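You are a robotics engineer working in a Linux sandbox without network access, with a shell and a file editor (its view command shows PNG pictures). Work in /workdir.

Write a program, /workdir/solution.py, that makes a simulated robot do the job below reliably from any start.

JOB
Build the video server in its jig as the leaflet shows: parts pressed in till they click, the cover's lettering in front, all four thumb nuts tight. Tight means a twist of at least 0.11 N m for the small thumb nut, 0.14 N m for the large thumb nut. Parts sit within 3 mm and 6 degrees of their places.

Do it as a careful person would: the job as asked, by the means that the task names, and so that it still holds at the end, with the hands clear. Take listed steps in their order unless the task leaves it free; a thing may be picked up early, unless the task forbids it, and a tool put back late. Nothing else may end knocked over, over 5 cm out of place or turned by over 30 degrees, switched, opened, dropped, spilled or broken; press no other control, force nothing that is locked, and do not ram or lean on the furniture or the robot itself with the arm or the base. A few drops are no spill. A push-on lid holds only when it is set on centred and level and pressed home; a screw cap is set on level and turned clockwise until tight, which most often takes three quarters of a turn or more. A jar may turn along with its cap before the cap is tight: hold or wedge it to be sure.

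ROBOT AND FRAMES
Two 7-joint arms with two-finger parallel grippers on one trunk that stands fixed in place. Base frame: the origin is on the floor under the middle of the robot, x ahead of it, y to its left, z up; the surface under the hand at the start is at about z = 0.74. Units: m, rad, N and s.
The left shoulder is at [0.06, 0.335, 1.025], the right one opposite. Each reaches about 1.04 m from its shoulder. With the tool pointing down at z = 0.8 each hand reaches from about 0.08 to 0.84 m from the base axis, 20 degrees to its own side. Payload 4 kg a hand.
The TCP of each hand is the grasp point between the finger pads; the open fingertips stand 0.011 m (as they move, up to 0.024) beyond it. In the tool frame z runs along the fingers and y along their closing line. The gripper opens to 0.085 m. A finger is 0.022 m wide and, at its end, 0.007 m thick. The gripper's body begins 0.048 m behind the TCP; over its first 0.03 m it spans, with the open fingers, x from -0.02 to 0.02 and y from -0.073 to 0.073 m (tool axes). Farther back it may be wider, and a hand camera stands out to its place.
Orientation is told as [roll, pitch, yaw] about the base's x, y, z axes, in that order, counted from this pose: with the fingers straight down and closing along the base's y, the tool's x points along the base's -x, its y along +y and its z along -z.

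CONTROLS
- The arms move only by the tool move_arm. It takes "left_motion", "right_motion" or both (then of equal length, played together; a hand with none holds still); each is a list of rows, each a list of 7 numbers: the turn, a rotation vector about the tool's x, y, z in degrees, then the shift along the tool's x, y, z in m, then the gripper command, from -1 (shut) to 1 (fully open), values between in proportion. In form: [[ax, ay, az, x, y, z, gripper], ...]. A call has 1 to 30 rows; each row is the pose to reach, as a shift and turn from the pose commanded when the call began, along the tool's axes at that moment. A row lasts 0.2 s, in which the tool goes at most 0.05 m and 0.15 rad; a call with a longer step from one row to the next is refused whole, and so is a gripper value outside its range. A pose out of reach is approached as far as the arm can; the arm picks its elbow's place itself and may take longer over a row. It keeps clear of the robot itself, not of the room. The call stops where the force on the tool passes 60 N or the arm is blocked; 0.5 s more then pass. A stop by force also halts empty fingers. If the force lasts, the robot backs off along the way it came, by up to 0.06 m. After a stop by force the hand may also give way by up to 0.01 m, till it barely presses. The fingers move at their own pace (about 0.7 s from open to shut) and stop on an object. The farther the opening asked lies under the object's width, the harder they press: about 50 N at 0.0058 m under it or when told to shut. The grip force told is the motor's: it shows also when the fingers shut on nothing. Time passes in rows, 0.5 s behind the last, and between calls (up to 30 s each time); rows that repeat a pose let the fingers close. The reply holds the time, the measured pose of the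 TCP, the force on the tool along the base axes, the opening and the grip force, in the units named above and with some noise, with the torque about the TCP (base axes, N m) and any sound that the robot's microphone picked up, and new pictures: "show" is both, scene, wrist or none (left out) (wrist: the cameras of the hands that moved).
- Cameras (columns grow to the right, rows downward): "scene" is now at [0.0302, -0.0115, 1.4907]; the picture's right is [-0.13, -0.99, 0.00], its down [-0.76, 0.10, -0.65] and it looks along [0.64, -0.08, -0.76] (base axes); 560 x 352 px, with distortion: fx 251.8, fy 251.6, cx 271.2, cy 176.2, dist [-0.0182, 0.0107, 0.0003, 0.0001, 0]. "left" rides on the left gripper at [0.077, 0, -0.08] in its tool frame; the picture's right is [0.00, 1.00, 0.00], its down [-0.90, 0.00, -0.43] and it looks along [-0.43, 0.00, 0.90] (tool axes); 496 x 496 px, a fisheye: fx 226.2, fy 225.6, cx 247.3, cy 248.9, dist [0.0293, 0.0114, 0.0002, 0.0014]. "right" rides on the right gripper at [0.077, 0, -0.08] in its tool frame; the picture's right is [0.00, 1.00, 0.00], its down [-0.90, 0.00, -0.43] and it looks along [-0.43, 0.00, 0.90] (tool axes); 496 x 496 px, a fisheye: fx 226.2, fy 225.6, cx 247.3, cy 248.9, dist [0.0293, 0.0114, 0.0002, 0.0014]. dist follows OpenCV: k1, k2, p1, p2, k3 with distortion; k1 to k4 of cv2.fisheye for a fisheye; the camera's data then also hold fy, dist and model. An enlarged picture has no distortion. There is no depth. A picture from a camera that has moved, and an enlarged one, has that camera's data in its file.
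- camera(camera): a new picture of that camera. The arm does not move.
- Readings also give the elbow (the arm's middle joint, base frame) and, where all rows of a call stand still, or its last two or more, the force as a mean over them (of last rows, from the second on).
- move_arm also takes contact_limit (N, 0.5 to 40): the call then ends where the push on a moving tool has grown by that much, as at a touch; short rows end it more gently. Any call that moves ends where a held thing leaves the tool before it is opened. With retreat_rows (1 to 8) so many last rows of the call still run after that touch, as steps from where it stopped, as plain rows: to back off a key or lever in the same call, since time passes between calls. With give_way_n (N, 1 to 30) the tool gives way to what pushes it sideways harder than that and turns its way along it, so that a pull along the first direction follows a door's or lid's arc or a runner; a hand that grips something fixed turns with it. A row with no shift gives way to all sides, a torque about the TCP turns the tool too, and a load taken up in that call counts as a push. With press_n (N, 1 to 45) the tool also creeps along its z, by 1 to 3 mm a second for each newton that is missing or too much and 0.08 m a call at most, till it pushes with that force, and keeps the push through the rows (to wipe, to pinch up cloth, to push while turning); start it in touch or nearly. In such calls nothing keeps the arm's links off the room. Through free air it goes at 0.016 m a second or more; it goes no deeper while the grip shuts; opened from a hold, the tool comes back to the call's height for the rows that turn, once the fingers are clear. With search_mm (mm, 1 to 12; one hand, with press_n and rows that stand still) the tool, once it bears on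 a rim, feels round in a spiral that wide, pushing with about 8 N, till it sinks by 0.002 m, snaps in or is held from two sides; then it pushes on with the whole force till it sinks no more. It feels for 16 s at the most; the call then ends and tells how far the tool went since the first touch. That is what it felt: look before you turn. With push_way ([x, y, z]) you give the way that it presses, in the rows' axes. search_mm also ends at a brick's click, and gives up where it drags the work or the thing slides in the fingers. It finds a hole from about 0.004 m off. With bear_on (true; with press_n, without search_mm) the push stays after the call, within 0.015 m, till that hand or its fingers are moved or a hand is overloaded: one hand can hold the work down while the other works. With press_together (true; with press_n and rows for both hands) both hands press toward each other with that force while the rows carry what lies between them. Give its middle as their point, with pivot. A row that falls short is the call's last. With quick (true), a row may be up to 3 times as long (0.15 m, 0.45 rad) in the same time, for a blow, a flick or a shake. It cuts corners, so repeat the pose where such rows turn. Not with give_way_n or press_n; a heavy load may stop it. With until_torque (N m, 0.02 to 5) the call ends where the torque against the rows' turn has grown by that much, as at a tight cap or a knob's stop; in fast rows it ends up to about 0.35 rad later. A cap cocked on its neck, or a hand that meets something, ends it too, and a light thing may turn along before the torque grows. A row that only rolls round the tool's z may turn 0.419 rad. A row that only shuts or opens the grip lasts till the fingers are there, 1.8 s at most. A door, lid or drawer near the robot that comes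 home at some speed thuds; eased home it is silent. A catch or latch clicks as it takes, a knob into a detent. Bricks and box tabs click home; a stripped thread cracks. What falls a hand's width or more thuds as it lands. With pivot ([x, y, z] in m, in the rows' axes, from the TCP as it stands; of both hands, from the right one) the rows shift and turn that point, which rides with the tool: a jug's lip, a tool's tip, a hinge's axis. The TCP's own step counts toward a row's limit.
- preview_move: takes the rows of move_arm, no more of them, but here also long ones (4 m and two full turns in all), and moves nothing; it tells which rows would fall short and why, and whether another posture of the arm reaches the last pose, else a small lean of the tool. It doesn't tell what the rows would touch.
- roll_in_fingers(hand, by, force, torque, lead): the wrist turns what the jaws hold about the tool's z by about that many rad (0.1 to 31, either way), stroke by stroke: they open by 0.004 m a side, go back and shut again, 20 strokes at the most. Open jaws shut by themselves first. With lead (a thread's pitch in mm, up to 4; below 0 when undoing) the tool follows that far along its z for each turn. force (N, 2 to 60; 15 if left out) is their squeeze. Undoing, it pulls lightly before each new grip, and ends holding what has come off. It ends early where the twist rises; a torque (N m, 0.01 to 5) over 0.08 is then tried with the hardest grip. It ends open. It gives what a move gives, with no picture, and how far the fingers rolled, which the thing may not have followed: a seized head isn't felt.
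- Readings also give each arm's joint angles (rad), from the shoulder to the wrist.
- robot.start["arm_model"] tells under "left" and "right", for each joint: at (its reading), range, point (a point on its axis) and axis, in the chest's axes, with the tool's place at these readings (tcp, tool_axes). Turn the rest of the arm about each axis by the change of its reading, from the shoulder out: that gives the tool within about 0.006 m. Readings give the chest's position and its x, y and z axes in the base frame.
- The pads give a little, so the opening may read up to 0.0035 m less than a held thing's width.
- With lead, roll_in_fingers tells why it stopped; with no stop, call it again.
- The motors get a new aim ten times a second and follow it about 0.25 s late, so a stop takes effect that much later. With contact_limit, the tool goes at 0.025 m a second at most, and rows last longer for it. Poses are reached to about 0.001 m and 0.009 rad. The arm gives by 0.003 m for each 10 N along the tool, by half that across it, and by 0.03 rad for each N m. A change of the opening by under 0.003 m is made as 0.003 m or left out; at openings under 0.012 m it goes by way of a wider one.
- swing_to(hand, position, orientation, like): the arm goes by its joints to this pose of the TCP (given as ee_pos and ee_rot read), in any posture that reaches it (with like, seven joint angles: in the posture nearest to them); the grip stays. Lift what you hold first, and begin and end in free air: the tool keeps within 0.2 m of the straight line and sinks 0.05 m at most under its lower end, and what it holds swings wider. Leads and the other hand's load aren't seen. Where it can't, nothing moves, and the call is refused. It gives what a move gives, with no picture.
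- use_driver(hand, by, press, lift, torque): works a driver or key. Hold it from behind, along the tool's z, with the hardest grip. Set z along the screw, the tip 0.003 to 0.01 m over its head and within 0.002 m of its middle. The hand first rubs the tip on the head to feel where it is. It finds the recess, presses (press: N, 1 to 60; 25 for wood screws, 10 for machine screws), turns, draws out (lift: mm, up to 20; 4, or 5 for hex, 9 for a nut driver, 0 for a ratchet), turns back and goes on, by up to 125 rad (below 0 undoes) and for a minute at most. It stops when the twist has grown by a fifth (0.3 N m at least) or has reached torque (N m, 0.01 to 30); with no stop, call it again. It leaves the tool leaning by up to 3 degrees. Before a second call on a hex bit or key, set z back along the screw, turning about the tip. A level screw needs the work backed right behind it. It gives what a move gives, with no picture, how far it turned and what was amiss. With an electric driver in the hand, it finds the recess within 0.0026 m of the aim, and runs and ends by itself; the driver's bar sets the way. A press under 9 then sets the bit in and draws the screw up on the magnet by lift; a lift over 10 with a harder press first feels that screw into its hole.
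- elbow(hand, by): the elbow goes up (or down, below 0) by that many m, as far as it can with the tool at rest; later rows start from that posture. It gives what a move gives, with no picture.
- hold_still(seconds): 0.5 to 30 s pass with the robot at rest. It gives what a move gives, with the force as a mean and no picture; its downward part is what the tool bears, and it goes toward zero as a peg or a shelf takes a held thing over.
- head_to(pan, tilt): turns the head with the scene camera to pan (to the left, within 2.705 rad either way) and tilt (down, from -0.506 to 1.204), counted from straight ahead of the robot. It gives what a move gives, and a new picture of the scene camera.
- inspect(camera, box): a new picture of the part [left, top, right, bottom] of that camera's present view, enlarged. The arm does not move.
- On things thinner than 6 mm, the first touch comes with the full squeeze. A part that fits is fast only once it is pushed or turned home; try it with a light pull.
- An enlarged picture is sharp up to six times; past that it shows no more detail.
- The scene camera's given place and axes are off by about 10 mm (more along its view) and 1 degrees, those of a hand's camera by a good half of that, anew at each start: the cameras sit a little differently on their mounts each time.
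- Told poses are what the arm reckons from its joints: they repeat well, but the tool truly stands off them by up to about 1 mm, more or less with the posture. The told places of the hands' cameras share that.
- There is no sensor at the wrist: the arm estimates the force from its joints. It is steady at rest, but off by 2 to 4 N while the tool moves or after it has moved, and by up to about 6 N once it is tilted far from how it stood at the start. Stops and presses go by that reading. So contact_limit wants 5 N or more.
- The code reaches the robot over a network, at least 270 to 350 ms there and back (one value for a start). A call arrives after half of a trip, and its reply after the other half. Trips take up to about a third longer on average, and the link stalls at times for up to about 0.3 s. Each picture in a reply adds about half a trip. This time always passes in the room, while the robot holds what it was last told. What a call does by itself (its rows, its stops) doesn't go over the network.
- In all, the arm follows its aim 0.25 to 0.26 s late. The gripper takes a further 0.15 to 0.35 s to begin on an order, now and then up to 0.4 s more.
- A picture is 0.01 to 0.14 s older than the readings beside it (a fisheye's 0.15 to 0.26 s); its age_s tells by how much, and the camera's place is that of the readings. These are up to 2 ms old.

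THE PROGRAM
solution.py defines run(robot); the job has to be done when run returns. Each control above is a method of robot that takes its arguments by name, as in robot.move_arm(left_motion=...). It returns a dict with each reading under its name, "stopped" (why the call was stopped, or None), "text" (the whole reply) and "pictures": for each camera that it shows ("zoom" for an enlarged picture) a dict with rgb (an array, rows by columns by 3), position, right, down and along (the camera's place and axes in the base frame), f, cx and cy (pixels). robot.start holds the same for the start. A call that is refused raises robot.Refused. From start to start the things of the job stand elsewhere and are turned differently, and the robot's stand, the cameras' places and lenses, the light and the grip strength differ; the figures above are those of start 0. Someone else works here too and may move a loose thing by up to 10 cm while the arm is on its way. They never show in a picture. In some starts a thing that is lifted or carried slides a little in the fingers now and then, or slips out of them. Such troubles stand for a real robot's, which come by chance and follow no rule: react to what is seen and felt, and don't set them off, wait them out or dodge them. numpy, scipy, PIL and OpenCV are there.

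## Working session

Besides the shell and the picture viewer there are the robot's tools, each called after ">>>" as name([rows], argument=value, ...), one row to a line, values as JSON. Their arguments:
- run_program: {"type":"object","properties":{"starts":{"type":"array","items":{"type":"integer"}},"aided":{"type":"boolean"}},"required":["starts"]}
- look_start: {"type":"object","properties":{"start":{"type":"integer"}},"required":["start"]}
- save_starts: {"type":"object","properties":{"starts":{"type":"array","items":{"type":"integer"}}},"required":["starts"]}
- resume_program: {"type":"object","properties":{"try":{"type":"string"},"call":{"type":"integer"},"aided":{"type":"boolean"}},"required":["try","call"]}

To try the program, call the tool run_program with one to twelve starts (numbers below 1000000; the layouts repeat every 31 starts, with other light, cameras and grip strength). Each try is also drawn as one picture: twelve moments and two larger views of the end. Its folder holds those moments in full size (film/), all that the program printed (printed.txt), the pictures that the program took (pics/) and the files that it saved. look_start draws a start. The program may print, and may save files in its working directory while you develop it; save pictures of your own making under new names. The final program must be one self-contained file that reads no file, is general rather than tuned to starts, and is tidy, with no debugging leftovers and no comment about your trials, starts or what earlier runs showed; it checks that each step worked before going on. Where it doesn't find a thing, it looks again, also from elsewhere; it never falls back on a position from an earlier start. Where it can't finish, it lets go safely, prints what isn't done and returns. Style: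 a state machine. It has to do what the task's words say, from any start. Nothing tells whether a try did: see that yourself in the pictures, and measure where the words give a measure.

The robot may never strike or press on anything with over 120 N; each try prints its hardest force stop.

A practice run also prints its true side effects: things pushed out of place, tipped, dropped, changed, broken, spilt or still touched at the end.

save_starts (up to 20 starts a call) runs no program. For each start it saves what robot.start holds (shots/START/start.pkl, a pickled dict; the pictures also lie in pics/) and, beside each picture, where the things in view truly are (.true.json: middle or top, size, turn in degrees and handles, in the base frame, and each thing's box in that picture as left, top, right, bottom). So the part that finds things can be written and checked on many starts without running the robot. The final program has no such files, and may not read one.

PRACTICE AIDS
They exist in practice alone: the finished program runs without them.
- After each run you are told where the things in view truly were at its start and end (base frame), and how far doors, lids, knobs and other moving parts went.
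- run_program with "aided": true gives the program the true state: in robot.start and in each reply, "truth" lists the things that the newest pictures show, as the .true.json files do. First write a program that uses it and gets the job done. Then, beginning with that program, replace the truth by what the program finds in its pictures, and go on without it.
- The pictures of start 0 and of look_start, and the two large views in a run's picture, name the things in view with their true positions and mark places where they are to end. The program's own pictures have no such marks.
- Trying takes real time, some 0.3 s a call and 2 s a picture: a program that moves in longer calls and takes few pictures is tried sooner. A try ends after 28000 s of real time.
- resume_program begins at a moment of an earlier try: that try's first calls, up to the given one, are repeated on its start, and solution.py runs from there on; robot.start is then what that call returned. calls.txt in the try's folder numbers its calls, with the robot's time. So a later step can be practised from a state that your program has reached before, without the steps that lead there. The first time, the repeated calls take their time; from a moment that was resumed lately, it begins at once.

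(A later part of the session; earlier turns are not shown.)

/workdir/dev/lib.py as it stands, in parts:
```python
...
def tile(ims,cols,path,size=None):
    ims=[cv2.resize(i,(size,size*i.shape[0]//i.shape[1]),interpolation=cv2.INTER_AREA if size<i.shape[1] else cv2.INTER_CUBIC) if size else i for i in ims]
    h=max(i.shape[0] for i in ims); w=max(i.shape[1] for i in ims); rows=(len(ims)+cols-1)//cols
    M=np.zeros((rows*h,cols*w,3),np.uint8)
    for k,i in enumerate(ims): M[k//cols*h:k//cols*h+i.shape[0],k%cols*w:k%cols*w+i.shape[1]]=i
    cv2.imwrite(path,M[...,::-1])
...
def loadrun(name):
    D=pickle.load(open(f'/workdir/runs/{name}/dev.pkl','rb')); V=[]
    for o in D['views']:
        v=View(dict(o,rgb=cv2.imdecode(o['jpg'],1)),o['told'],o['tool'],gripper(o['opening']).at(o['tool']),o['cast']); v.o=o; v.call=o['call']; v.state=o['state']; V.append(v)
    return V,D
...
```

```bash
cd /workdir; grep -v '== ' runs/022_start19/log.txt | cut -c1-230 | head -140
```

```text
[170 540s] # recognise network card 1.24/0.82 1.24/0.81 1.19/0.82 err [-0.34  0.63 -0.28] tilt 90/90
[170 540s] # plan network card left tool [ 0.   19.12 20.12] z [ 0. -1.  0.] y [1. 0. 0.] w 44.0 aside [-39.94 282.63   5.05] tilts [0, 0]
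[173 551s] # pregrasp network card 0.83 [-0.19 -0.73 -0.    0.11 -0.01 -0.13] err [-0.57 -0.09 -0.32] tilt 90/90
[175 556s] # gripped network card 0.0441 0.044
[178 564s] # align network card 0.8 [ 0.52 -0.1   0.35 -0.04 -0.06  0.06] server 0 [0. 0. 0. 0. 0. 0.]
[180 569s]     move_arm {'contact_limit': 5} stopped in row 9 (left hand): CONTACT 
[180 569s] # down network card [-0.25 -0.29  0.19  0.02 -0.1   0.16] F [1.5 0.  1.7] w 0.0441
[186 580s] # recognise network card 1.21/0.77 0.40/0.31 -0.01/0.12 err [ 0.36  0.19 -1.07] tilt 90/90
[186 580s] # plan network card left tool [ 0.   21.75 36.75] z [ 0.   -0.92 -0.38] y [-1. -0.  0.] w 44.0 aside [-30.   300.     0.08] tilts [22, 68]
[189 592s] # pregrasp network card 0.89 [-0.74 -1.    0.3   0.01 -0.03 -0.11] err [-0.35 -0.84 -0.77] tilt 90/90
[191 597s] # gripped network card 0.0441 0.044
[194 604s] # align network card 0.8 [ 0.82 -0.23  0.13 -0.    0.02  0.15] server 0 [0. 0. 0. 0. 0. 0.]
[197 609s] # down network card [-0.57 -0.93 -2.11 -0.24 -0.01  0.03] F [-1.7 -0.6  3.7] w 0.0441
[203 619s] # recognise network card 0.96/0.79 0.96/0.79 0.13/0.23 err [-0.4   0.73 -1.  ] tilt 0/0
[203 619s] # plan network card left tool [-0.    0.   41.01] z [ 0.  0. -1.] y [0. 1. 0.] w 10.0  [-8.  -8.  11.6] tilts [0, 0]
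[205 623s] # pregrasp network card 0.76 [ 0.74 -0.23  0.07 -0.    0.11 -0.19] err [ 0.38  0.49 -0.93] tilt 0/0
[207 629s] # gripped network card 0.0099 0.01
[210 634s] # align network card 0.73 [ 0.02 -0.15 -0.13  0.36 -0.04  0.13] server 0.71 [ 0.43  0.39  0.02 -0.07 -0.09  0.14]
[214 640s]     move_arm {'contact_limit': 8} stopped in row 7 (left hand): CONTACT 
[214 640s] # down network card [-0.31 -0.48  4.81  0.08 -0.21  0.11] F [0.1 0.  3. ] w 0.0099
[215 642s] # pressed network card [-0.41 -0.48  4.61 -0.04 -0.26  0.11] F [-1.83  1.17  9.95] w 0.0099
[216 644s] # pressed network card [ 0.09 -0.58  3.01 -0.09  0.02  0.11] F [-6.39  5.18 20.02] w 0.0099
[217 646s]     move_arm {'press_n': 36, 'push_way': [0.0, -0.0, 1.0]}  {'heard': 'snap'}
[217 646s] # pressed network card [ 0.49 -0.78 -2.09 -0.09 -0.21  0.17] F [-9.77  8.67 31.07] w 0.0099
[218 648s] # pressed network card [  3.09  -0.78 -10.59  -0.32  -0.67   0.23] F [-9.26  9.6  37.38] w 0.0096
[220 651s]     off left 2 [ -2.7    0.8  -26.9   -0.06   0.74  -0.46] F [0.7 0.9 0.5] w 0.0144 0.0
[220 651s]     short left [ -2.7    0.8  -26.9   -0.06   0.74  -0.46] [0.524, 1.108, -0.396, 0.908, 0.382, 1.189, 2.288] margin 1.0
[221 651s] # check network card 0.69 [ 0.03 -0.43 -0.67  0.63  0.12 -0.14] err [-0.08  0.18 -0.69] tilt 0/1
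[225 660s] # recognise power block 1.02/0.80 0.60/0.45 0.40/0.26 err [-0.26  0.82 -0.52] tilt 0/0
[225 660s] # plan power block left tool [-12.57   0.    44.1 ] z [ 0.26  0.   -0.97] y [0. 1. 0.] w 20.0  [ 8.  76.  11.6] tilts [15, 15]
[227 666s] # pregrasp power block 0.0 [0. 0. 0. 0. 0. 0.] err [-0.26  0.82 -0.52] tilt 0/0
[227 666s] !! TROUBLE the power block has moved
[233 676s] # recognise power block 1.01/0.83 0.58/0.46 0.50/0.42 err [-0.12  0.93 -0.67] tilt 0/0
[233 676s] # plan power block left tool [12.57  0.   44.1 ] z [-0.26  0.   -0.97] y [ 0. -1. -0.] w 20.0  [ 8.  76.  11.6] tilts [15, 15]
[235 682s] # pregrasp power block 0.0 [0. 0. 0. 0. 0. 0.] err [ 73.88 -26.07  -0.67] tilt 0/0
[235 682s] !! TROUBLE the power block has moved
[241 693s] # recognise power block  
[241 693s] !! TROUBLE the power block is not where it was
[245 698s] # recognise power block 1.03/0.84 0.96/0.74 0.89/0.71 err [-0.01  1.02 -0.95] tilt 0/0
[249 706s] # recognise power block 1.02/0.82 0.63/0.50 0.53/0.39 err [ 0.11  0.73 -0.81] tilt 0/0
[249 706s] # plan power block left tool [ 0.    0.   39.91] z [ 0. -0. -1.] y [1. 0. 0.] w 32.0  [ 8.  76.  11.6] tilts [0, 0]
[252 716s] # pregrasp power block 0.84 [-0.05  0.08  0.01 -0.    0.03 -0.11] err [ 0.06  0.81 -0.8 ] tilt 0/0
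[254 721s] # gripped power block 0.0321 0.032
[258 731s] # align power block 0.78 [-0.6  -0.07 -0.12 -0.01 -0.8  -0.02] server 0.67 [ 0.16 -0.17 -0.08  0.03  0.04  0.03]
[262 738s]     move_arm {'contact_limit': 8} stopped in row 6 (left hand): CONTACT 
[262 738s] # down power block [ 0.44  0.06  2.55  0.01  0.14 -0.15] F [-0.2  2.   3.3] w 0.0321
[263 740s] # pressed power block [ 0.54 -0.14  2.65  0.01  0.03 -0.15] F [-2.56  3.56 10.14] w 0.0321
[264 742s] # pressed power block [ 0.64 -0.24  2.55  0.01  0.03 -0.21] F [-6.42  6.32 21.51] w 0.0321
[265 743s]     move_arm {'press_n': 36, 'push_way': [-0.02, 0.0, 1.0]}  {'heard': 'snap'}
[265 743s] # pressed power block [ 0.54 -0.14 -2.05 -0.05 -0.26  0.14] F [-9.41  7.45 31.43] w 0.0321
[266 745s] # pressed power block [ 0.74 -1.84 -9.15 -0.16 -0.71  0.2 ] F [-11.65   8.65  38.22] w 0.0321
[268 749s]     off left 2 [  0.3    0.1  -25.3   -0.23   0.17  -0.12] F [-0.4 -0.2  4.6] w 0.036 0.2
[268 749s]     short left [  0.3    0.1  -25.3   -0.23   0.17  -0.12] [0.403, 0.995, -0.304, 1.138, 0.283, 1.026, 0.855] margin 1.0
[269 749s] # check power block 0.76 [ 0.91 -0.66 -1.05 -1.69 -0.02  0.11] err [ 0.01  1.34 -1.29] tilt 2/0
[273 757s] # recognise memory module  
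[273 757s] !! TROUBLE the memory module is not where it was
[290 782s] # recognise memory module 0.60/0.55 0.58/0.50 0.13/0.14 err [-1.33 -2.68  5.98] tilt 3/0
[295 796s] # recognise memory module  
[295 796s] !! TROUBLE the memory module is not where it was
[299 802s] # recognise memory module 0.76/0.62 0.72/0.61 -0.18/0.19 err [-0.04 -0.4  -0.89] tilt 0/0
[303 812s] # recognise memory module 0.83/0.63 0.78/0.65 -0.16/0.14 err [-0.35  0.61 -0.83] tilt 1/0
[303 812s] # plan memory module left tool [-0.    0.   33.27] z [ 0.  0. -1.] y [0. 1. 0.] w 68.0  [-42.   21.   11.6] tilts [1, 0]
[305 818s] # pregrasp memory module 0.75 [ 0.44 -0.29  0.08  0.02  0.23 -0.29] err [ 0.15  0.31 -0.75] tilt 1/0
[307 823s] # gripped memory module 0.0681 0.068
[311 833s] # align memory module 0.79 [-0.47 -0.01 -0.02 -0.15 -0.82 -0.05] server 0.66 [-0.28 -0.99  0.11  0.05  0.03 -0.36]
[315 840s]     move_arm {'contact_limit': 8} stopped in row 6 (left hand): CONTACT 
[315 840s] # down memory module [0.42 0.05 5.33 0.16 0.   0.24] F [-0.8  0.7  3. ] w 0.0681
[316 857s]     move_arm {'press_n': 12, 'search_mm': 4, 'push_way': [-0.01, 0.0, 1.0]}  {'the left tool went since the first touch': [0.0017, -0.0006, -0.0022]}
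[316 857s] # searched memory module [ 1.92 -0.65  2.83  0.1  -0.51  1.74] F [-1.18  1.83  9.92] w 0.0681
[317 859s] # pressed memory module [ 1.92 -0.75  2.73  0.1  -0.28  2.37] F [-1.09  4.21 11.28] w 0.0681
[318 861s] # pressed memory module [ 4.22 -0.15  0.93 -0.17 -0.63  3.34] F [-2.65  6.36 20.7 ] w 0.0681
[319 863s] # pressed memory module [ 4.32 -0.25 -6.77 -0.34 -0.92  3.57] F [-3.2   8.24 29.21] w 0.0681
[320 865s] # pressed memory module [  4.72  -0.45 -10.47  -0.17  -0.69   3.52] F [-6.02 11.44 40.96] w 0.0681
[322 869s]     off left 2 [ -1.2    0.3  -26.6    0.39   0.19   0.18] F [ 3.2 -1.5  8.3] w 0.0705 2.2
[322 869s]     short left [ -1.2    0.3  -26.6    0.39   0.19   0.18] [0.778, 0.97, 0.22, 1.187, -0.195, 0.991, -0.602] margin 1.0
[323 869s] # check memory module 0.55 [ 1.85  1.01  0.43 -0.44 -0.19 -0.39] err [-1.27  1.03 -3.59] tilt 1/10
[324 875s]     off left 20 [-2.65  1.19 -3.42 -0.42  0.35  0.23] F [-0.4 -0.1  1.6] w 0.072 0.0
[328 884s] # recognise heat sink 1.19/0.83 0.50/0.18 0.40/0.26 err [-0.26 -0.29 -0.06] tilt 0/0
[328 884s] # plan heat sink right tool [25.71  0.   36.02] z [-0.5   0.   -0.87] y [0. 1. 0.] w 40.0  [-4.  35.  13.5] tilts [30, 30]
[330 889s] # pregrasp heat sink 0.88 [-0.6   0.73 -0.   -0.    0.   -0.03] err [-0.85  0.45 -0.06] tilt 0/0
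[332 894s] # gripped heat sink 0.0399 0.04
[335 899s] # align heat sink 0.86 [ 0.57  0.65  0.2   0.01 -0.13 -0.04] server 0.58 [-1.09  0.86  0.01  0.    0.    0.38]
[338 904s]     off right 6 [ 0.58 -0.48  3.78 -0.14 -0.36 -0.08] F [ 0.2 -1.8  3.6] w 0.0399 28.1
[338 904s] # down heat sink [ 0.58 -0.48  0.78 -0.14 -0.36 -0.08] F [ 0.2 -1.8  3.6] w 0.0399
[339 906s] # pressed heat sink [ 0.68 -0.48  0.58 -0.09 -0.77 -0.23] F [-2.01 -3.02 10.64] w 0.0399
[340 908s] # pressed heat sink [ 0.28 -0.28 -0.52 -0.38 -0.88 -0.11] F [-5.5  -5.13 21.29] w 0.0399
[341 910s]     move_arm {'press_n': 36, 'push_way': [-0.5, -0.0, 0.87]}  {'heard': 'snap'}
[341 910s] # pressed heat sink [ 2.28 -0.78 -4.82 -0.48 -1.28 -0.17] F [-7.24 -6.78 31.02] w 0.0399
[342 912s] # pressed heat sink [ 4.38 -0.78 -7.82 -0.09 -1.68 -0.12] F [-7.01 -7.75 40.17] w 0.0399
[344 916s]     off right 2 [  0.4    0.   -26.9    0.05   1.09  -0.31] F [6.7 1.3 0.7] w 0.0453 3.4
[344 916s]     short right [  0.4    0.   -26.9    0.05   1.09  -0.31] [0.377, 0.85, -0.529, 1.838, 1.546, 0.705, -2.019] margin 1.0
[345 916s] # check heat sink 0.88 [-0.15 -0.09 -0.47  0.06  0.27  0.08] err [-1.39  0.37 -0.1 ] tilt 0/0
[349 924s] # recognise cooling fan 1.32/0.87 1.20/0.90 0.64/0.35 err [-0.14  0.61 -0.49] tilt 0/0
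[349 924s] # plan cooling fan right tool [-0.   -0.   27.18] z [ 0.  0. -1.] y [-1.  0.  0.] w 40.0  [-4.  35.  33.5] tilts [0, 0]
[351 929s] # pregrasp cooling fan 0.89 [-0.36 -0.13  0.08 -0.08 -0.14 -0.04] err [-0.52  0.49 -0.41] tilt 0/0
[353 934s] # gripped cooling fan 0.0399 0.04
[355 940s]     off right 14 [ 1.09  0.78 -1.85 -0.04  0.1  -0.31] F [ 0.2 -0.2  0.6] w 0.0399 28.1
[356 940s] # align cooling fan 0.82 [-0.77  0.63 -0.04 -0.02  0.08 -0.1 ] server 0.6 [ 0.9  -0.26 -0.24  0.06 -0.01  0.05]
[359 946s]     move_arm {'contact_limit': 8} stopped in row 6 (right hand): CONTACT 
[359 946s] # down cooling fan [ 0.41  0.02  1.59 -0.18  0.13  0.26] F [0.5 0.7 1.7] w 0.0399
[360 948s] # pressed cooling fan [ 0.61  0.22  1.39 -0.18  0.01  0.26] F [-2.32 -1.08 10.11] w 0.0399
[361 950s] # pressed cooling fan [ 0.61  0.42  1.19 -0.18 -0.39  0.14] F [-5.52 -3.73 21.6 ] w 0.0399
[362 951s]     move_arm {'press_n': 36, 'push_way': [0.0, 0.0, 1.0]}  {'heard': 'snap'}
[362 951s] # pressed cooling fan [ 0.01  0.42 -1.61 -0.18 -0.16  0.2 ] F [-9.47 -6.14 32.11] w 0.0399
[363 953s] # pressed cooling fan [ 0.11  1.42 -7.41  0.04 -0.22  0.14] F [-12.09  -7.15  39.67] w 0.0399
[365 957s]     off right 2 [  0.3   -2.1  -28.7   -0.11   0.11   0.  ] F [ 0.4 -0.9 -0.6] w 0.0441 0.0
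[365 957s]     short right [  0.3   -2.1  -28.7   -0.11   0.11   0.  ] [0.311, 0.962, -0.422, 1.236, 0.403, 1.026, -2.349] margin 1.0
[366 957s] # check cooling fan 0.83 [ 0.91  0.47  0.16 -0.23  0.32  0.14] err [ 0.51  0.67 -0.14] tilt 0/0
[370 967s] # recognise disk cage 1.12/0.72 0.53/0.37 0.52/0.38 err [ 0.07 -0.13 -1.37] tilt 0/0
[370 967s] # plan disk cage right tool [26.41  0.   36.96] z [ 0.  0. -1.] y [0. 1. 0.] w 52.0  [  0. -63.   3.] tilts [0, 0]
[372 972s] # pregrasp disk cage 0.79 [-0.18  0.46  0.36  0.12  0.08 -0.12] err [-0.09  0.3  -1.01] tilt 0/0
[374 977s] # gripped disk cage 0.0516 0.052
[377 986s] # align disk cage 0.72 [ 0.1   0.5  -0.1   0.17  0.15  0.04] server 0.66 [ 0.87  0.36 -0.05 -0.05  0.07  0.12]
[381 992s]     off right 7 [0.12 0.95 4.61 0.17 0.37 0.21] F [-0.3  1.6  6.3] w 0.0516 25.3
[381 992s] # down disk cage [0.12 0.95 1.61 0.17 0.37 0.21] F [-0.3  1.6  6.3] w 0.0516
[382 994s] # pressed disk cage [0.32 1.15 1.51 0.17 0.48 0.21] F [-1.13  1.05 10.48] w 0.0516
[383 996s] # pressed disk cage [0.62 1.25 0.71 0.17 0.08 0.04] F [-4.12 -1.18 21.12] w 0.0516
[384 998s] # pressed disk cage [ 2.02  1.55 -8.69  0.18 -0.44  0.04] F [-4.16 -1.45 26.69] w 0.0516
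[385 1000s] # pressed disk cage [ 2.22  1.55 -8.79  0.   -0.44 -0.01] F [-8.32 -3.31 42.1 ] w 0.0516
[387 1004s]     off right 2 [ -1.2   -1.4  -26.6    0.11   0.63   0.34] F [1.2 0.1 3.9] w 0.0561 0.4
[387 1004s]     short right [ -1.2   -1.4  -26.6    0.11   0.63   0.34] [-0.14, 1.246, -1.171, 1.278, 1.122, 1.307, 2.142] margin 1.0
[388 1004s] # check disk cage 0.72 [ 0.47  0.74  1.62  0.04  0.22 -0.06] err [ 0.17  0.29 -0.18] tilt 0/0
[389 1008s]     off right 14 [-2.56 -0.25 -1.05  0.11 -0.23 -0.01] F [-0.7 -1.3  0.1] w 0.0561 0.0
[392 1012s] # recognise small disk 1.12/0.88 1.10/0.88 0.16/0.16 err [-0.25 -0.82  1.28] tilt 0/0
[392 1012s] # plan small disk right tool [-24.38   0.    80.06] z [ 0.  0. -1.] y [ 0. -1.  0.] w 15.0  [  0.  -78.    7.7] tilts [0, 0]
[394 1019s] # pregrasp small disk 0.72 [ 0.73  0.93 -0.18 -0.01 -0.19  0.05] err [0.37 0.12 1.1 ] tilt 0/0
[396 1024s] # gripped small disk 0.0153 0.015
[399 1029s] # align small disk 0.79 [ 0.62  0.49  0.06  0.02 -0.22 -0.09] server 0.63 [-0.01 -0.09  0.02  0.02  0.06 -0.08]
[404 1039s]     move_arm {'contact_limit': 8} stopped in row 17 (right hand): CONTACT 
[404 1039s] # down small disk [ 1.06  0.46  3.52 -0.05 -0.6   0.11] F [1.4 0.4 0. ] w 0.0147
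[405 1041s] # pressed small disk [ 0.96  0.86  3.02 -0.05 -0.72  0.11] F [ 0.71 -0.89  7.97] w 0.0147
[406 1043s]     move_arm {'press_n': 24, 'push_way': [-0.0, -0.0, 1.0]}  {'heard': 'snap'}
[406 1043s] # pressed small disk [ 0.46  0.36  1.42 -0.05 -0.6   0.11] F [-3.02 -3.19 19.7 ] w 0.0147
[407 1045s]     move_arm {'press_n': 36, 'push_way': [-0.0, -0.0, 1.0]}  {'heard': 'snap'}
[407 1045s] # pressed small disk [ 1.96  0.36 -5.58 -0.11 -0.72  0.1 ] F [-4.72 -4.44 27.74] w 0.0147
[408 1047s] # pressed small disk [  4.06   0.16 -23.18  -0.11  -1.12   0.1 ] F [-2.67 -4.47 30.3 ] w 0.0147
[410 1050s]     off right 2 [ -3.9    0.1  -17.6    0.06   0.92  -0.12] F [ 1.6 -0.1  0.3] w 0.0195 0.1
[410 1050s]     short right [ -3.9    0.1  -17.6    0.06   0.92  -0.12] [-0.03, 0.876, -0.695, 1.499, 0.628, 0.997, -0.836] margin 1.0
[411 1050s] # check small disk 0.78 [ 0.14  1.07  0.65 -0.27 -0.32  0.22] err [-0.41  0.71  0.61] tilt 0/0
[415 1058s] # recognise small disk 1.08/0.83 1.03/0.83 0.38/0.49 err [-0.21  0.13 -0.46] tilt 0/0
```

```bash
cd /workdir; grep -v '== ' runs/022_start19/log.txt | cut -c1-230 | sed -n '141,215p' | grep '^\['; cat > dev/t.py <<'E'
exec(open('/workdir/dev/lib.py').read())
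V,D=loadrun('022_start19')
sel=[v for v in V if v.call in (227,235,271,272,273,293,294,295,323,194)]
print([(v.call,v.state) for v in sel])
tile([v.rgb for v in sel],4,'v/a.png',330)
E
python3 dev/t.py
```

```text
[415 1058s] # plan small disk right tool [-0.    0.   89.56] z [ 0.  0. -1.] y [0. 1. 0.] w 15.0  [  0.  -48.    7.7] tilts [0, 0]
[417 1064s] # pregrasp small disk 0.78 [-0.14 -0.31  0.15  0.    0.13 -0.03] err [-0.27 -0.18 -0.32] tilt 0/0
[419 1068s] # gripped small disk 0.0153 0.015
[423 1078s] # align small disk 0.83 [ 1.2   0.57 -0.29 -0.03  0.57 -0.16] server 0.61 [ 0.08  0.19 -0.06 -0.04  0.04  0.09]
[427 1087s]     off right 17 [ 0.32  0.36  4.07 -0.12 -0.24 -0.12] F [0.  0.1 4.8] w 0.0147 25.9
[427 1087s] # down small disk [ 0.32  0.36  1.07 -0.12 -0.24 -0.12] F [0.  0.1 4.8] w 0.0147
[428 1089s] # pressed small disk [ 0.22  0.26  0.97 -0.01 -0.41 -0.06] F [-0.26  0.14  9.38] w 0.0147
[429 1091s]     move_arm {'press_n': 24, 'push_way': [0.01, 0.0, 1.0]}  {'heard': 'snap'}
[429 1091s] # pressed small disk [ 0.32  1.46 -0.13 -0.12 -0.53 -0.18] F [-3.6  -0.68 19.28] w 0.0147
[430 1092s] # pressed small disk [ 1.62  1.16 -7.73 -0.01 -1.04 -0.23] F [-4.38 -2.52 27.47] w 0.0147
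[431 1094s] # pressed small disk [  3.42   1.06 -25.93  -0.01  -1.22  -0.23] F [-1.92 -2.87 29.8 ] w 0.0147
[433 1098s]     off right 2 [ -3.5   -0.8  -20.1    0.23   1.03   0.06] F [-0.1  4.1 -2.1] w 0.0189 0.0
[433 1098s]     short right [ -3.5   -0.8  -20.1    0.23   1.03   0.06] [-0.127, 1.138, -1.178, 1.356, 1.058, 1.311, 2.063] margin 1.0
[434 1098s] # check small disk 0.89 [-0.18  0.71  0.64 -0.01  0.33 -0.22] err [-0.18  0.41  0.55] tilt 1/0
[435 1102s]     off right 12 [ 1.   -1.4   1.5   0.    0.    0.29] F [ 1.2 -0.6 -0.2] w 0.0195 0.1
[439 1110s] # recognise server cover 1.05/0.74 1.00/0.75 0.77/0.46 err [ 0.05  1.28 -0.87] tilt 0/0
[439 1110s] # plan server cover left tool [  0.     1.34 118.17] z [ 0.   -0.13 -0.99] y [1. 0. 0.] w 14.0  [ 0. -0.  3.] tilts [8, 8]
[441 1120s] # pregrasp server cover 0.73 [-0.01 -0.06 -0.09 -0.18 -0.07  0.06] err [-0.03  1.39 -0.96] tilt 0/0
[443 1126s] # gripped server cover 0.0141 0.014
[446 1131s] # align server cover 0.22 [-0.07  0.08  0.32  0.01 -0.15 -0.  ] server 0.0 [ 0.  0.  0. -0. -0. -0.]
[450 1145s]     move_arm {'contact_limit': 8} stopped in row 23 (left hand): CONTACT 
[450 1145s] # down server cover [ 0.46  0.55 12.3  -0.19  0.11 -0.1 ] F [-0.1  1.   0.6] w 0.0141
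[451 1147s] # pressed server cover [ 0.46  0.45 12.   -0.19  0.06 -0.09] F [-1.31  2.78  7.39] w 0.0141
[452 1149s] # pressed server cover [ 0.46  0.45 12.   -0.19 -0.06 -0.19] F [-4.19  4.95 18.2 ] w 0.0141
[453 1151s] # pressed server cover [ 0.56  0.45 11.8  -0.37 -0.28 -0.16] F [-8.46  8.06 30.21] w 0.0141
[454 1153s] # pressed server cover [ 0.66 -2.85 -7.7  -0.65 -0.57 -0.23] F [-7.24  4.8  28.29] w 0.0135
[456 1157s]     off left 2 [ -0.1    2.6  -23.     0.69   0.57   0.15] F [-1.3  0.4  1.8] w 0.018 0.0
[456 1157s]     short left [ -0.1    2.6  -23.     0.69   0.57   0.15] [0.841, 0.977, 0.607, 0.991, -0.641, 1.271, -1.861] margin 1.0
[457 1157s] # check server cover 0.75 [ 0.84 -0.94 -0.79 -0.31 -0.27 -0.33] err [-0.73  1.08 -1.44] tilt 0/0
[463 1172s] # recognise large thumb nut 1.03/0.64 0.77/0.49 0.63/0.30 err [ 0.61 -0.22 -0.84] tilt 0/0
[463 1172s] # plan large thumb nut right tool [-0.    0.   28.98] z [ 0.  0. -1.] y [ 0. -1.  0.] w 18.0  [-0.02 99.99 94.  ] tilts [0, 0]
[465 1178s] # pregrasp large thumb nut 0.66 [-0.8   0.09  0.17  0.02  0.09 -0.  ] err [-0.17 -0.12 -0.67] tilt 0/0
[467 1183s] # gripped large thumb nut 0.0195 0.018
[469 1187s]     move_arm {} stopped in row 4 (right hand): the held thing left the tool 
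[469 1187s] !! TROUBLE the hand did not get through
[475 1195s] # recognise large thumb nut 1.25/0.80 0.91/0.61 0.67/0.31 err [-0.23  0.76 -1.14] tilt 0/0
[479 1204s] # recognise large thumb nut 0.96/0.57 0.77/0.50 0.61/0.27 err [ 0.04  0.33 -0.83] tilt 0/0
[479 1204s] # plan large thumb nut right tool [-0.    0.   28.98] z [ 0.  0. -1.] y [ 0. -1.  0.] w 18.0  [-0.02 99.99 94.  ] tilts [0, 0]
[481 1208s] # pregrasp large thumb nut 0.74 [-0.38 -0.11  0.14  0.02  0.14 -0.  ] err [-0.33  0.22 -0.69] tilt 0/0
[483 1213s] # gripped large thumb nut 0.0183 0.018
[486 1219s] # align large thumb nut 0.77 [-0.12  0.6  -0.34 -0.   -0.36 -0.  ] server 0.67 [ 1.66 -0.74 -0.22  0.09 -0.1   0.14]
[489 1225s]     move_arm {'contact_limit': 8} stopped in row 6 (right hand): CONTACT 
[489 1225s] # down large thumb nut [-0.56 -1.14 -1.14 -0.33 -0.12  0.21] F [ 1.5 -0.4  2. ] w 0.0183
[491 1229s] # stroke [581.27  28.55 867.14  52.49 172.18   0.  ] 3.2
[496 1254s] # turned [1.23 0.05 1.06] [ 1.1  0.  -0.9] [0.581, 0.029, 0.846] 127.0
[502 1294s] # turned [0.23 1.35 1.36] [ 1.  -0.4 -0.6] [0.581, 0.03, 0.844] 149.0
[504 1309s] # turned [ 0.93 -0.25  1.66] [2.  0.5 1.2] [0.581, 0.03, 0.843] 149.0
[506 1329s]     roll_in_fingers {'hand': 'right', 'by': 3.2, 'lead': 0.8, 'torque': 0.28} the twist at the wrist rose to the torque asked for {'fingers rolled': 0.541, 'strokes': 2}
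[506 1329s] # rolled large thumb nut [ 0.53  0.35  1.06  0.07  0.09 -8.26] F [ 2.55  0.14 -0.1 ] w 0.0285
[508 1342s]     roll_in_fingers {'hand': 'right', 'by': 3.2, 'lead': 0.8, 'torque': 0.28} the twist at the wrist rose to the torque asked for {'fingers rolled': 0.0, 'strokes': 2}
[508 1342s] # rolled large thumb nut [ 0.53  0.35  1.06  0.16  0.03 -1.79] F [ 1.4  -0.61 -0.27] w 0.0288
[510 1343s] # check large thumb nut 0.76 [ 0.11  1.56 -0.11 -0.1  -0.59 -0.  ] err [ 0.31  0.13 -0.21] tilt 1/0
[514 1352s] # recognise large thumb nut 1.07/0.67 0.83/0.56 0.12/0.00 err [ 0.04  0.12 -1.68] tilt 0/0
[514 1352s] # plan large thumb nut right tool [-0.   -0.   28.98] z [ 0.  0. -1.] y [ 0.87 -0.5   0.  ] w 18.0  [  -0.01 -100.     94.  ] tilts [0, 0]
[516 1357s] # pregrasp large thumb nut 0.66 [ 0.31 -0.82  0.15 -0.01  0.07 -0.  ] err [ 0.36 -0.7  -1.52] tilt 0/0
[518 1361s] # gripped large thumb nut 0.0192 0.018
[520 1364s]     move_arm {} stopped in row 1 (right hand): the held thing left the tool 
[520 1364s] !! TROUBLE the hand did not get through
[526 1373s] # recognise large thumb nut 1.24/0.82 0.96/0.65 0.68/0.33 err [-0.69  0.01 -0.51] tilt 0/0
[530 1381s] # recognise large thumb nut 1.07/0.65 0.86/0.57 0.66/0.30 err [-0.94 -0.45 -1.24] tilt 0/0
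[530 1381s] # plan large thumb nut right tool [-0.   -0.   28.98] z [ 0.  0. -1.] y [-0.87  0.5   0.  ] w 18.0  [  -0.01 -100.     94.  ] tilts [0, 0]
[532 1390s] # pregrasp large thumb nut 0.83 [ 0.7   1.47  0.2   0.13 -0.   -0.  ] err [-0.24  1.01 -1.04] tilt 0/0
[534 1394s] # gripped large thumb nut 0.0192 0.018
[536 1401s] Traceback (most recent call last):
[(194, 'align'), (227, 'grip'), (235, 'grip'), (271, 'locate'), (273, 'locate'), (293, 'locate'), (295, 'locate'), (323, 'check')]
```

View /workdir/v/a.png

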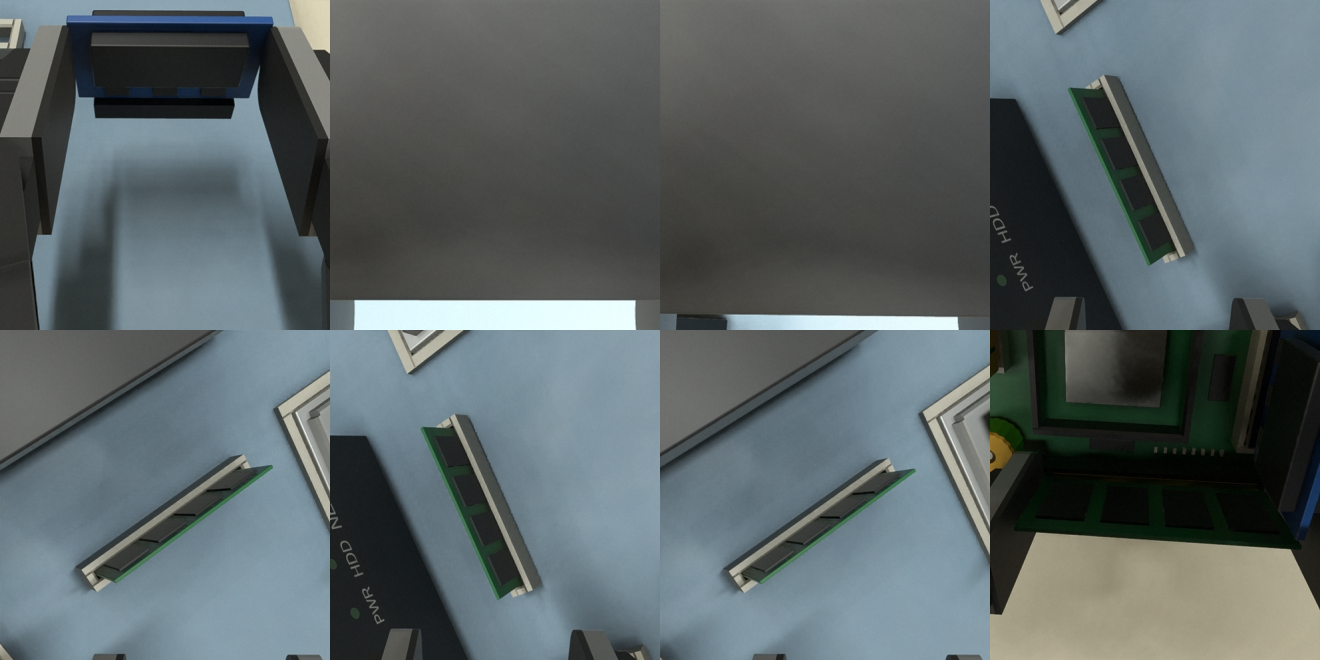

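```bash
cd /workdir && ls && wc -l src/*.py && cat src/a_geom.py src/b_solid.py src/c_cam.py
```

```text
dev
pics
runs
shots
solution.py
src
start0
tab.py
v
   95 src/a_geom.py
  129 src/b_solid.py
   39 src/c_cam.py
  153 src/d_parts.py
  133 src/e_fit.py
  282 src/f_find.py
   63 src/k_kin.py
  134 src/l_plan.py
  182 src/m_hand.py
   63 src/n_setup.py
  349 src/p_job.py
 1622 total
"""Builds the video server in its jig, in the order of the leaflet.

Every part is a small solid model. The hand cameras find a part by its colours and
measure it by fitting the model's edges to enlarged pictures. Grasps are chosen from
a few per part by reach and clearance. A state machine takes each part through
find, grip, carry, seat and check, and goes back a state wherever a check fails.
"""
import functools
import math

import cv2
import numpy as np
from scipy.optimize import least_squares
from scipy.spatial.transform import Rotation

MM = 0.001
UP = np.array([0.0, 0.0, 1.0])
TOOL_DOWN = np.diag([-1.0, 1.0, -1.0])


# ---------------------------------------------------------------- poses

def unit(v):
    v = np.asarray(v, float)
    return v / (np.linalg.norm(v, axis=-1, keepdims=True) + 1e-20)


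def turn(vector):
    return Rotation.from_rotvec(vector).as_matrix()


def turn_of(matrix):
    return Rotation.from_matrix(matrix[:3, :3]).as_rotvec()


def pose(position=(0, 0, 0), rotation=None):
    T = np.eye(4)
    T[:3, 3] = position
    if rotation is not None:
        T[:3, :3] = rotation
    return T


def spin(angle, axis=UP):
    return pose(rotation=turn(np.asarray(axis, float) * angle))


def inverse(T):
    return pose(-T[:3, :3].T @ T[:3, 3], T[:3, :3].T)


def apply(T, points):
    return np.asarray(points, float) @ T[:3, :3].T + T[:3, 3]


def shifted(T, shift):
    """The pose moved along the base's axes."""
    return pose(T[:3, 3] + shift, T[:3, :3])


def nudged(T, step):
    """The pose shifted by step[:3] and turned about its own origin by step[3:], in base axes."""
    return pose(T[:3, 3] + step[:3], turn(step[3:]) @ T[:3, :3])


def offset(T, reference):
    """The step that nudged() needs to bring reference to T."""
    return np.r_[T[:3, 3] - reference[:3, 3], turn_of(T[:3, :3] @ reference[:3, :3].T)]


def gap(A, B):
    """Distance and angle between two poses."""
    step = offset(A, B)
    return np.linalg.norm(step[:3]), np.linalg.norm(step[3:])


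def wrap(angle):
    return (angle + math.pi) % (2 * math.pi) - math.pi


def swing_between(a, b):
    """Rotation vector of the shortest turn from direction a to direction b."""
    axis = np.cross(a, b)
    return unit(axis + [1e-9, 0, 0]) * math.atan2(np.linalg.norm(axis), np.dot(a, b))


def tool_rotation(yaw, lean=(0, 0, 0)):
    return turn(lean) @ turn(UP * yaw) @ TOOL_DOWN


def yaw_and_lean(T):
    lean = swing_between(-UP, T[:3, 2])
    flat = turn(-lean) @ T[:3, :3] @ TOOL_DOWN
    return math.atan2(flat[1, 0], flat[0, 0]), lean


# ---------------------------------------------------------------- solids

class Solid:
    """Boxes and upright cylinders, each with its own axes and a paint."""

    FIELDS = ('centre', 'half', 'axes', 'round', 'paint')

    def __init__(self, centre, half, axes, round, paint):
        self.centre, self.half, self.axes, self.round, self.paint = centre, half, axes, round, paint

    def __add__(self, other):
        return join([self, other])

    def __getitem__(self, chosen):
        return Solid(*(getattr(self, field)[chosen] for field in self.FIELDS))

    def __len__(self):
        return len(self.centre)

    def at(self, T):
        return Solid(apply(T, self.centre), self.half, T[:3, :3] @ self.axes, self.round, self.paint)

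    def corners(self):
        signs = np.array([[x, y, z] for x in (-1, 1) for y in (-1, 1) for z in (-1, 1)])
        return (self.centre[:, None] + (signs * self.half[:, None]) @ self.axes.transpose(0, 2, 1)).reshape(-1, 3)

    def extent(self, normals):
        """How far each piece reaches from its centre along each of its own row of normals."""
        reach = np.abs(normals @ self.axes) * self.half[:, None]
        flat = np.where(self.round[:, None], np.hypot(reach[..., 0], reach[..., 1]), reach[..., 0] + reach[..., 1])
        return flat + reach[..., 2]

    def clearance(self, other, enough=0.03):
        """The least distance to the other solid, by separating axes; below 0 where they overlap."""
        mine, theirs = (np.einsum('mij,mj->mi', np.abs(s.axes), s.half) for s in (self, other))
        close = np.abs(self.centre[:, None] - other.centre) < mine[:, None] + theirs + enough
        first, second = np.nonzero(close.all(2))
        if not len(first):
            return enough
        a, b = self[first], other[second]
        apart = (b.centre - a.centre)[:, None]
        axes_a, axes_b = a.axes.transpose(0, 2, 1), b.axes.transpose(0, 2, 1)
        crossed = np.cross(axes_a[:, :, None], axes_b[:, None]).reshape(-1, 9, 3)
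        normals = unit(np.concatenate([axes_a, axes_b, crossed, apart, apart * [1, 1, 0]], 1) + 1e-7)
        spaces = np.abs((normals * apart).sum(2)) - a.extent(normals) - b.extent(normals)
        return min(enough, spaces.max(1).min())

    def cast(self, origin, rays):
        """For each ray the distance to the first piece, that piece (-1 for none) and its normal."""
        depth, piece, normal = np.full(len(rays), np.inf), np.full(len(rays), -1), np.zeros((len(rays), 3))
        toward = self.centre - origin
        miss = np.square(toward).sum(1) - np.square(rays @ toward.T)
        ray, hit = np.nonzero(miss < np.square(self.half).sum(1))
        start = np.einsum('mi,mij->mj', -toward, self.axes)[hit]
        way = np.einsum('ni,nij->nj', rays[ray], self.axes[hit]) + 1e-12
        half, is_round = self.half[hit], self.round[hit]
        enter, leave = (-np.sign(way) * half - start) / way, (np.sign(way) * half - start) / way
        a, b = np.square(way[:, :2]).sum(1), (way[:, :2] * start[:, :2]).sum(1)
        room = b ** 2 - a * (np.square(start[:, :2]).sum(1) - half[:, 0] ** 2)
        root = np.sqrt(np.maximum(room, 0))
        enter[is_round, :2] = ((-b - root) / a)[is_round, None]
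        leave[is_round, :2] = ((-b + root) / a)[is_round, None]
        first = enter.max(1)
        met = np.nonzero((first < leave.min(1)) & (first > 0))[0]
        met = met[np.argsort(-first[met])]
        face = enter[met].argmax(1)
        local = -np.sign(way[met]) * np.eye(3)[face]
        curved = is_round[met] & (face < 2)
        local[curved] = unit((start[met] + first[met, None] * way[met]) * [1, 1, 0])[curved]
        depth[ray[met]], piece[ray[met]] = first[met], hit[met]
        normal[ray[met]] = np.einsum('nij,nj->ni', self.axes[hit[met]], local)
        return depth, piece, normal

    def edges(self, eye, spacing):
        """Points along the edges and outlines, with their directions and their pieces."""
        points, ways, owners = [], [], []
        for index, (centre, half, axes) in enumerate(zip(self.centre, self.half, self.axes)):
            local, lines = (eye - centre) @ axes, []
            facing = np.abs(local) > half
            if self.round[index]:
                angles = np.linspace(0, 2 * math.pi, max(12, int(6.3 * half[0] / spacing)), endpoint=False)
                ring = np.stack([np.cos(angles), np.sin(angles), 0 * angles], 1)
                for end in (1, -1) if half[2] > 0.2 * MM else (np.sign(local[2]),):
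                    lines.append((ring * half + end * half * UP, np.cross(UP, ring)))
                away = max(math.hypot(local[0], local[1]), half[0])
                for angle in math.atan2(local[1], local[0]) + np.array([-1, 1]) * math.acos(half[0] / away):
                    lines.append(_line(half * [math.cos(angle), math.sin(angle), 0], 2, half[2], spacing))
            else:
                for along, (a, b) in enumerate(((1, 2), (0, 2), (0, 1))):
                    for side_a, side_b in ((1, 1), (1, -1), (-1, 1), (-1, -1)):
                        faces = [k for k, side in ((a, side_a), (b, side_b)) if facing[k] and local[k] * side > 0]
                        if any(half[a + b - k] > 0.2 * MM for k in faces):
                            middle = np.zeros(3)
                            middle[[a, b]] = side_a * half[a], side_b * half[b]
                            lines.append(_line(middle, along, half[along], spacing))
            for where, way in lines:
                points.append(centre + where @ axes.T)
                ways.append(way @ axes.T)
                owners.append(np.full(len(where), index))
        return np.concatenate(points), np.concatenate(ways), np.concatenate(owners)


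def _line(middle, along, half, spacing):
    count = int(2 * half / spacing + 0.4)
    way = np.tile(np.eye(3)[along], (count, 1))
    return middle + way * ((np.arange(count) + 0.5) / max(count, 1) * 2 - 1)[:, None] * half, way


def join(solids):
    solids = list(solids)
    return Solid(*(np.concatenate([getattr(s, field) for s in solids]) for field in Solid.FIELDS))


def box(paint, x, y, size_x, size_y, bottom, top, is_round=False):
    """All measures of the models are in mm."""
    return Solid(np.array([[x, y, (bottom + top) / 2]]) * MM, np.array([[size_x, size_y, top - bottom]]) * MM / 2,
                 np.eye(3)[None], np.array([is_round]), np.array([paint], dtype='U8'))


def rod(paint, x, y, diameter, bottom, top):
    return box(paint, x, y, diameter, diameter, bottom, top, True)


def frame(paint, x, y, size_x, size_y, wall, bottom, top):
    """Four walls round an opening of this size."""
    return join([box(paint, x + s * (size_x + wall) / 2, y, wall, size_y + 2 * wall, bottom, top) for s in (-1, 1)]
                + [box(paint, x, y + s * (size_y + wall) / 2, size_x, wall, bottom, top) for s in (-1, 1)])


# ---------------------------------------------------------------- pictures

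def camera_pose(data):
    axes = np.array([data['right'], data['down'], data['along']], float).T
    return pose(data['position'], Rotation.from_matrix(axes).as_matrix())


class View:
    """An enlarged picture, which is a pinhole view, with the hand as it stood."""

    def __init__(self, data, told, tool=None, hand=None, cast=1.0):
        self.rgb = np.asarray(data['rgb'])
        self.f, self.centre = data['f'], np.array([data['cx'], data['cy']], float)
        self.pose, self.told, self.tool, self.hand, self.cast = told, told, tool, hand, cast
        self.size = np.array(self.rgb.shape[1::-1])
        self._smoothed = {}

    def smooth(self, width):
        width = round(width * 2 + 0.4) / 2
        if width not in self._smoothed:
            self._smoothed[width] = cv2.GaussianBlur(self.rgb.astype(np.float32), (0, 0), width)
        return self._smoothed[width]

    def project(self, points):
        local = (np.asarray(points) - self.pose[:3, 3]) @ self.pose[:3, :3]
        return self.centre + self.f * local[..., :2] / np.maximum(local[..., 2:], 1e-3)

    def rays(self, pixels):
        flat = (np.asarray(pixels, float) - self.centre) / self.f
        return unit(np.concatenate([flat, np.ones_like(flat[..., :1])], -1) @ self.pose[:3, :3].T)

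    def on_level(self, pixels, z):
        rays = self.rays(pixels)
        return self.pose[:3, 3] + rays * (z - self.pose[2, 3]) / np.minimum(rays[..., 2:], -0.02)

    def holds(self, pixels, border=2):
        return np.all((pixels >= border) & (pixels <= self.size - 1 - border), axis=-1)
```

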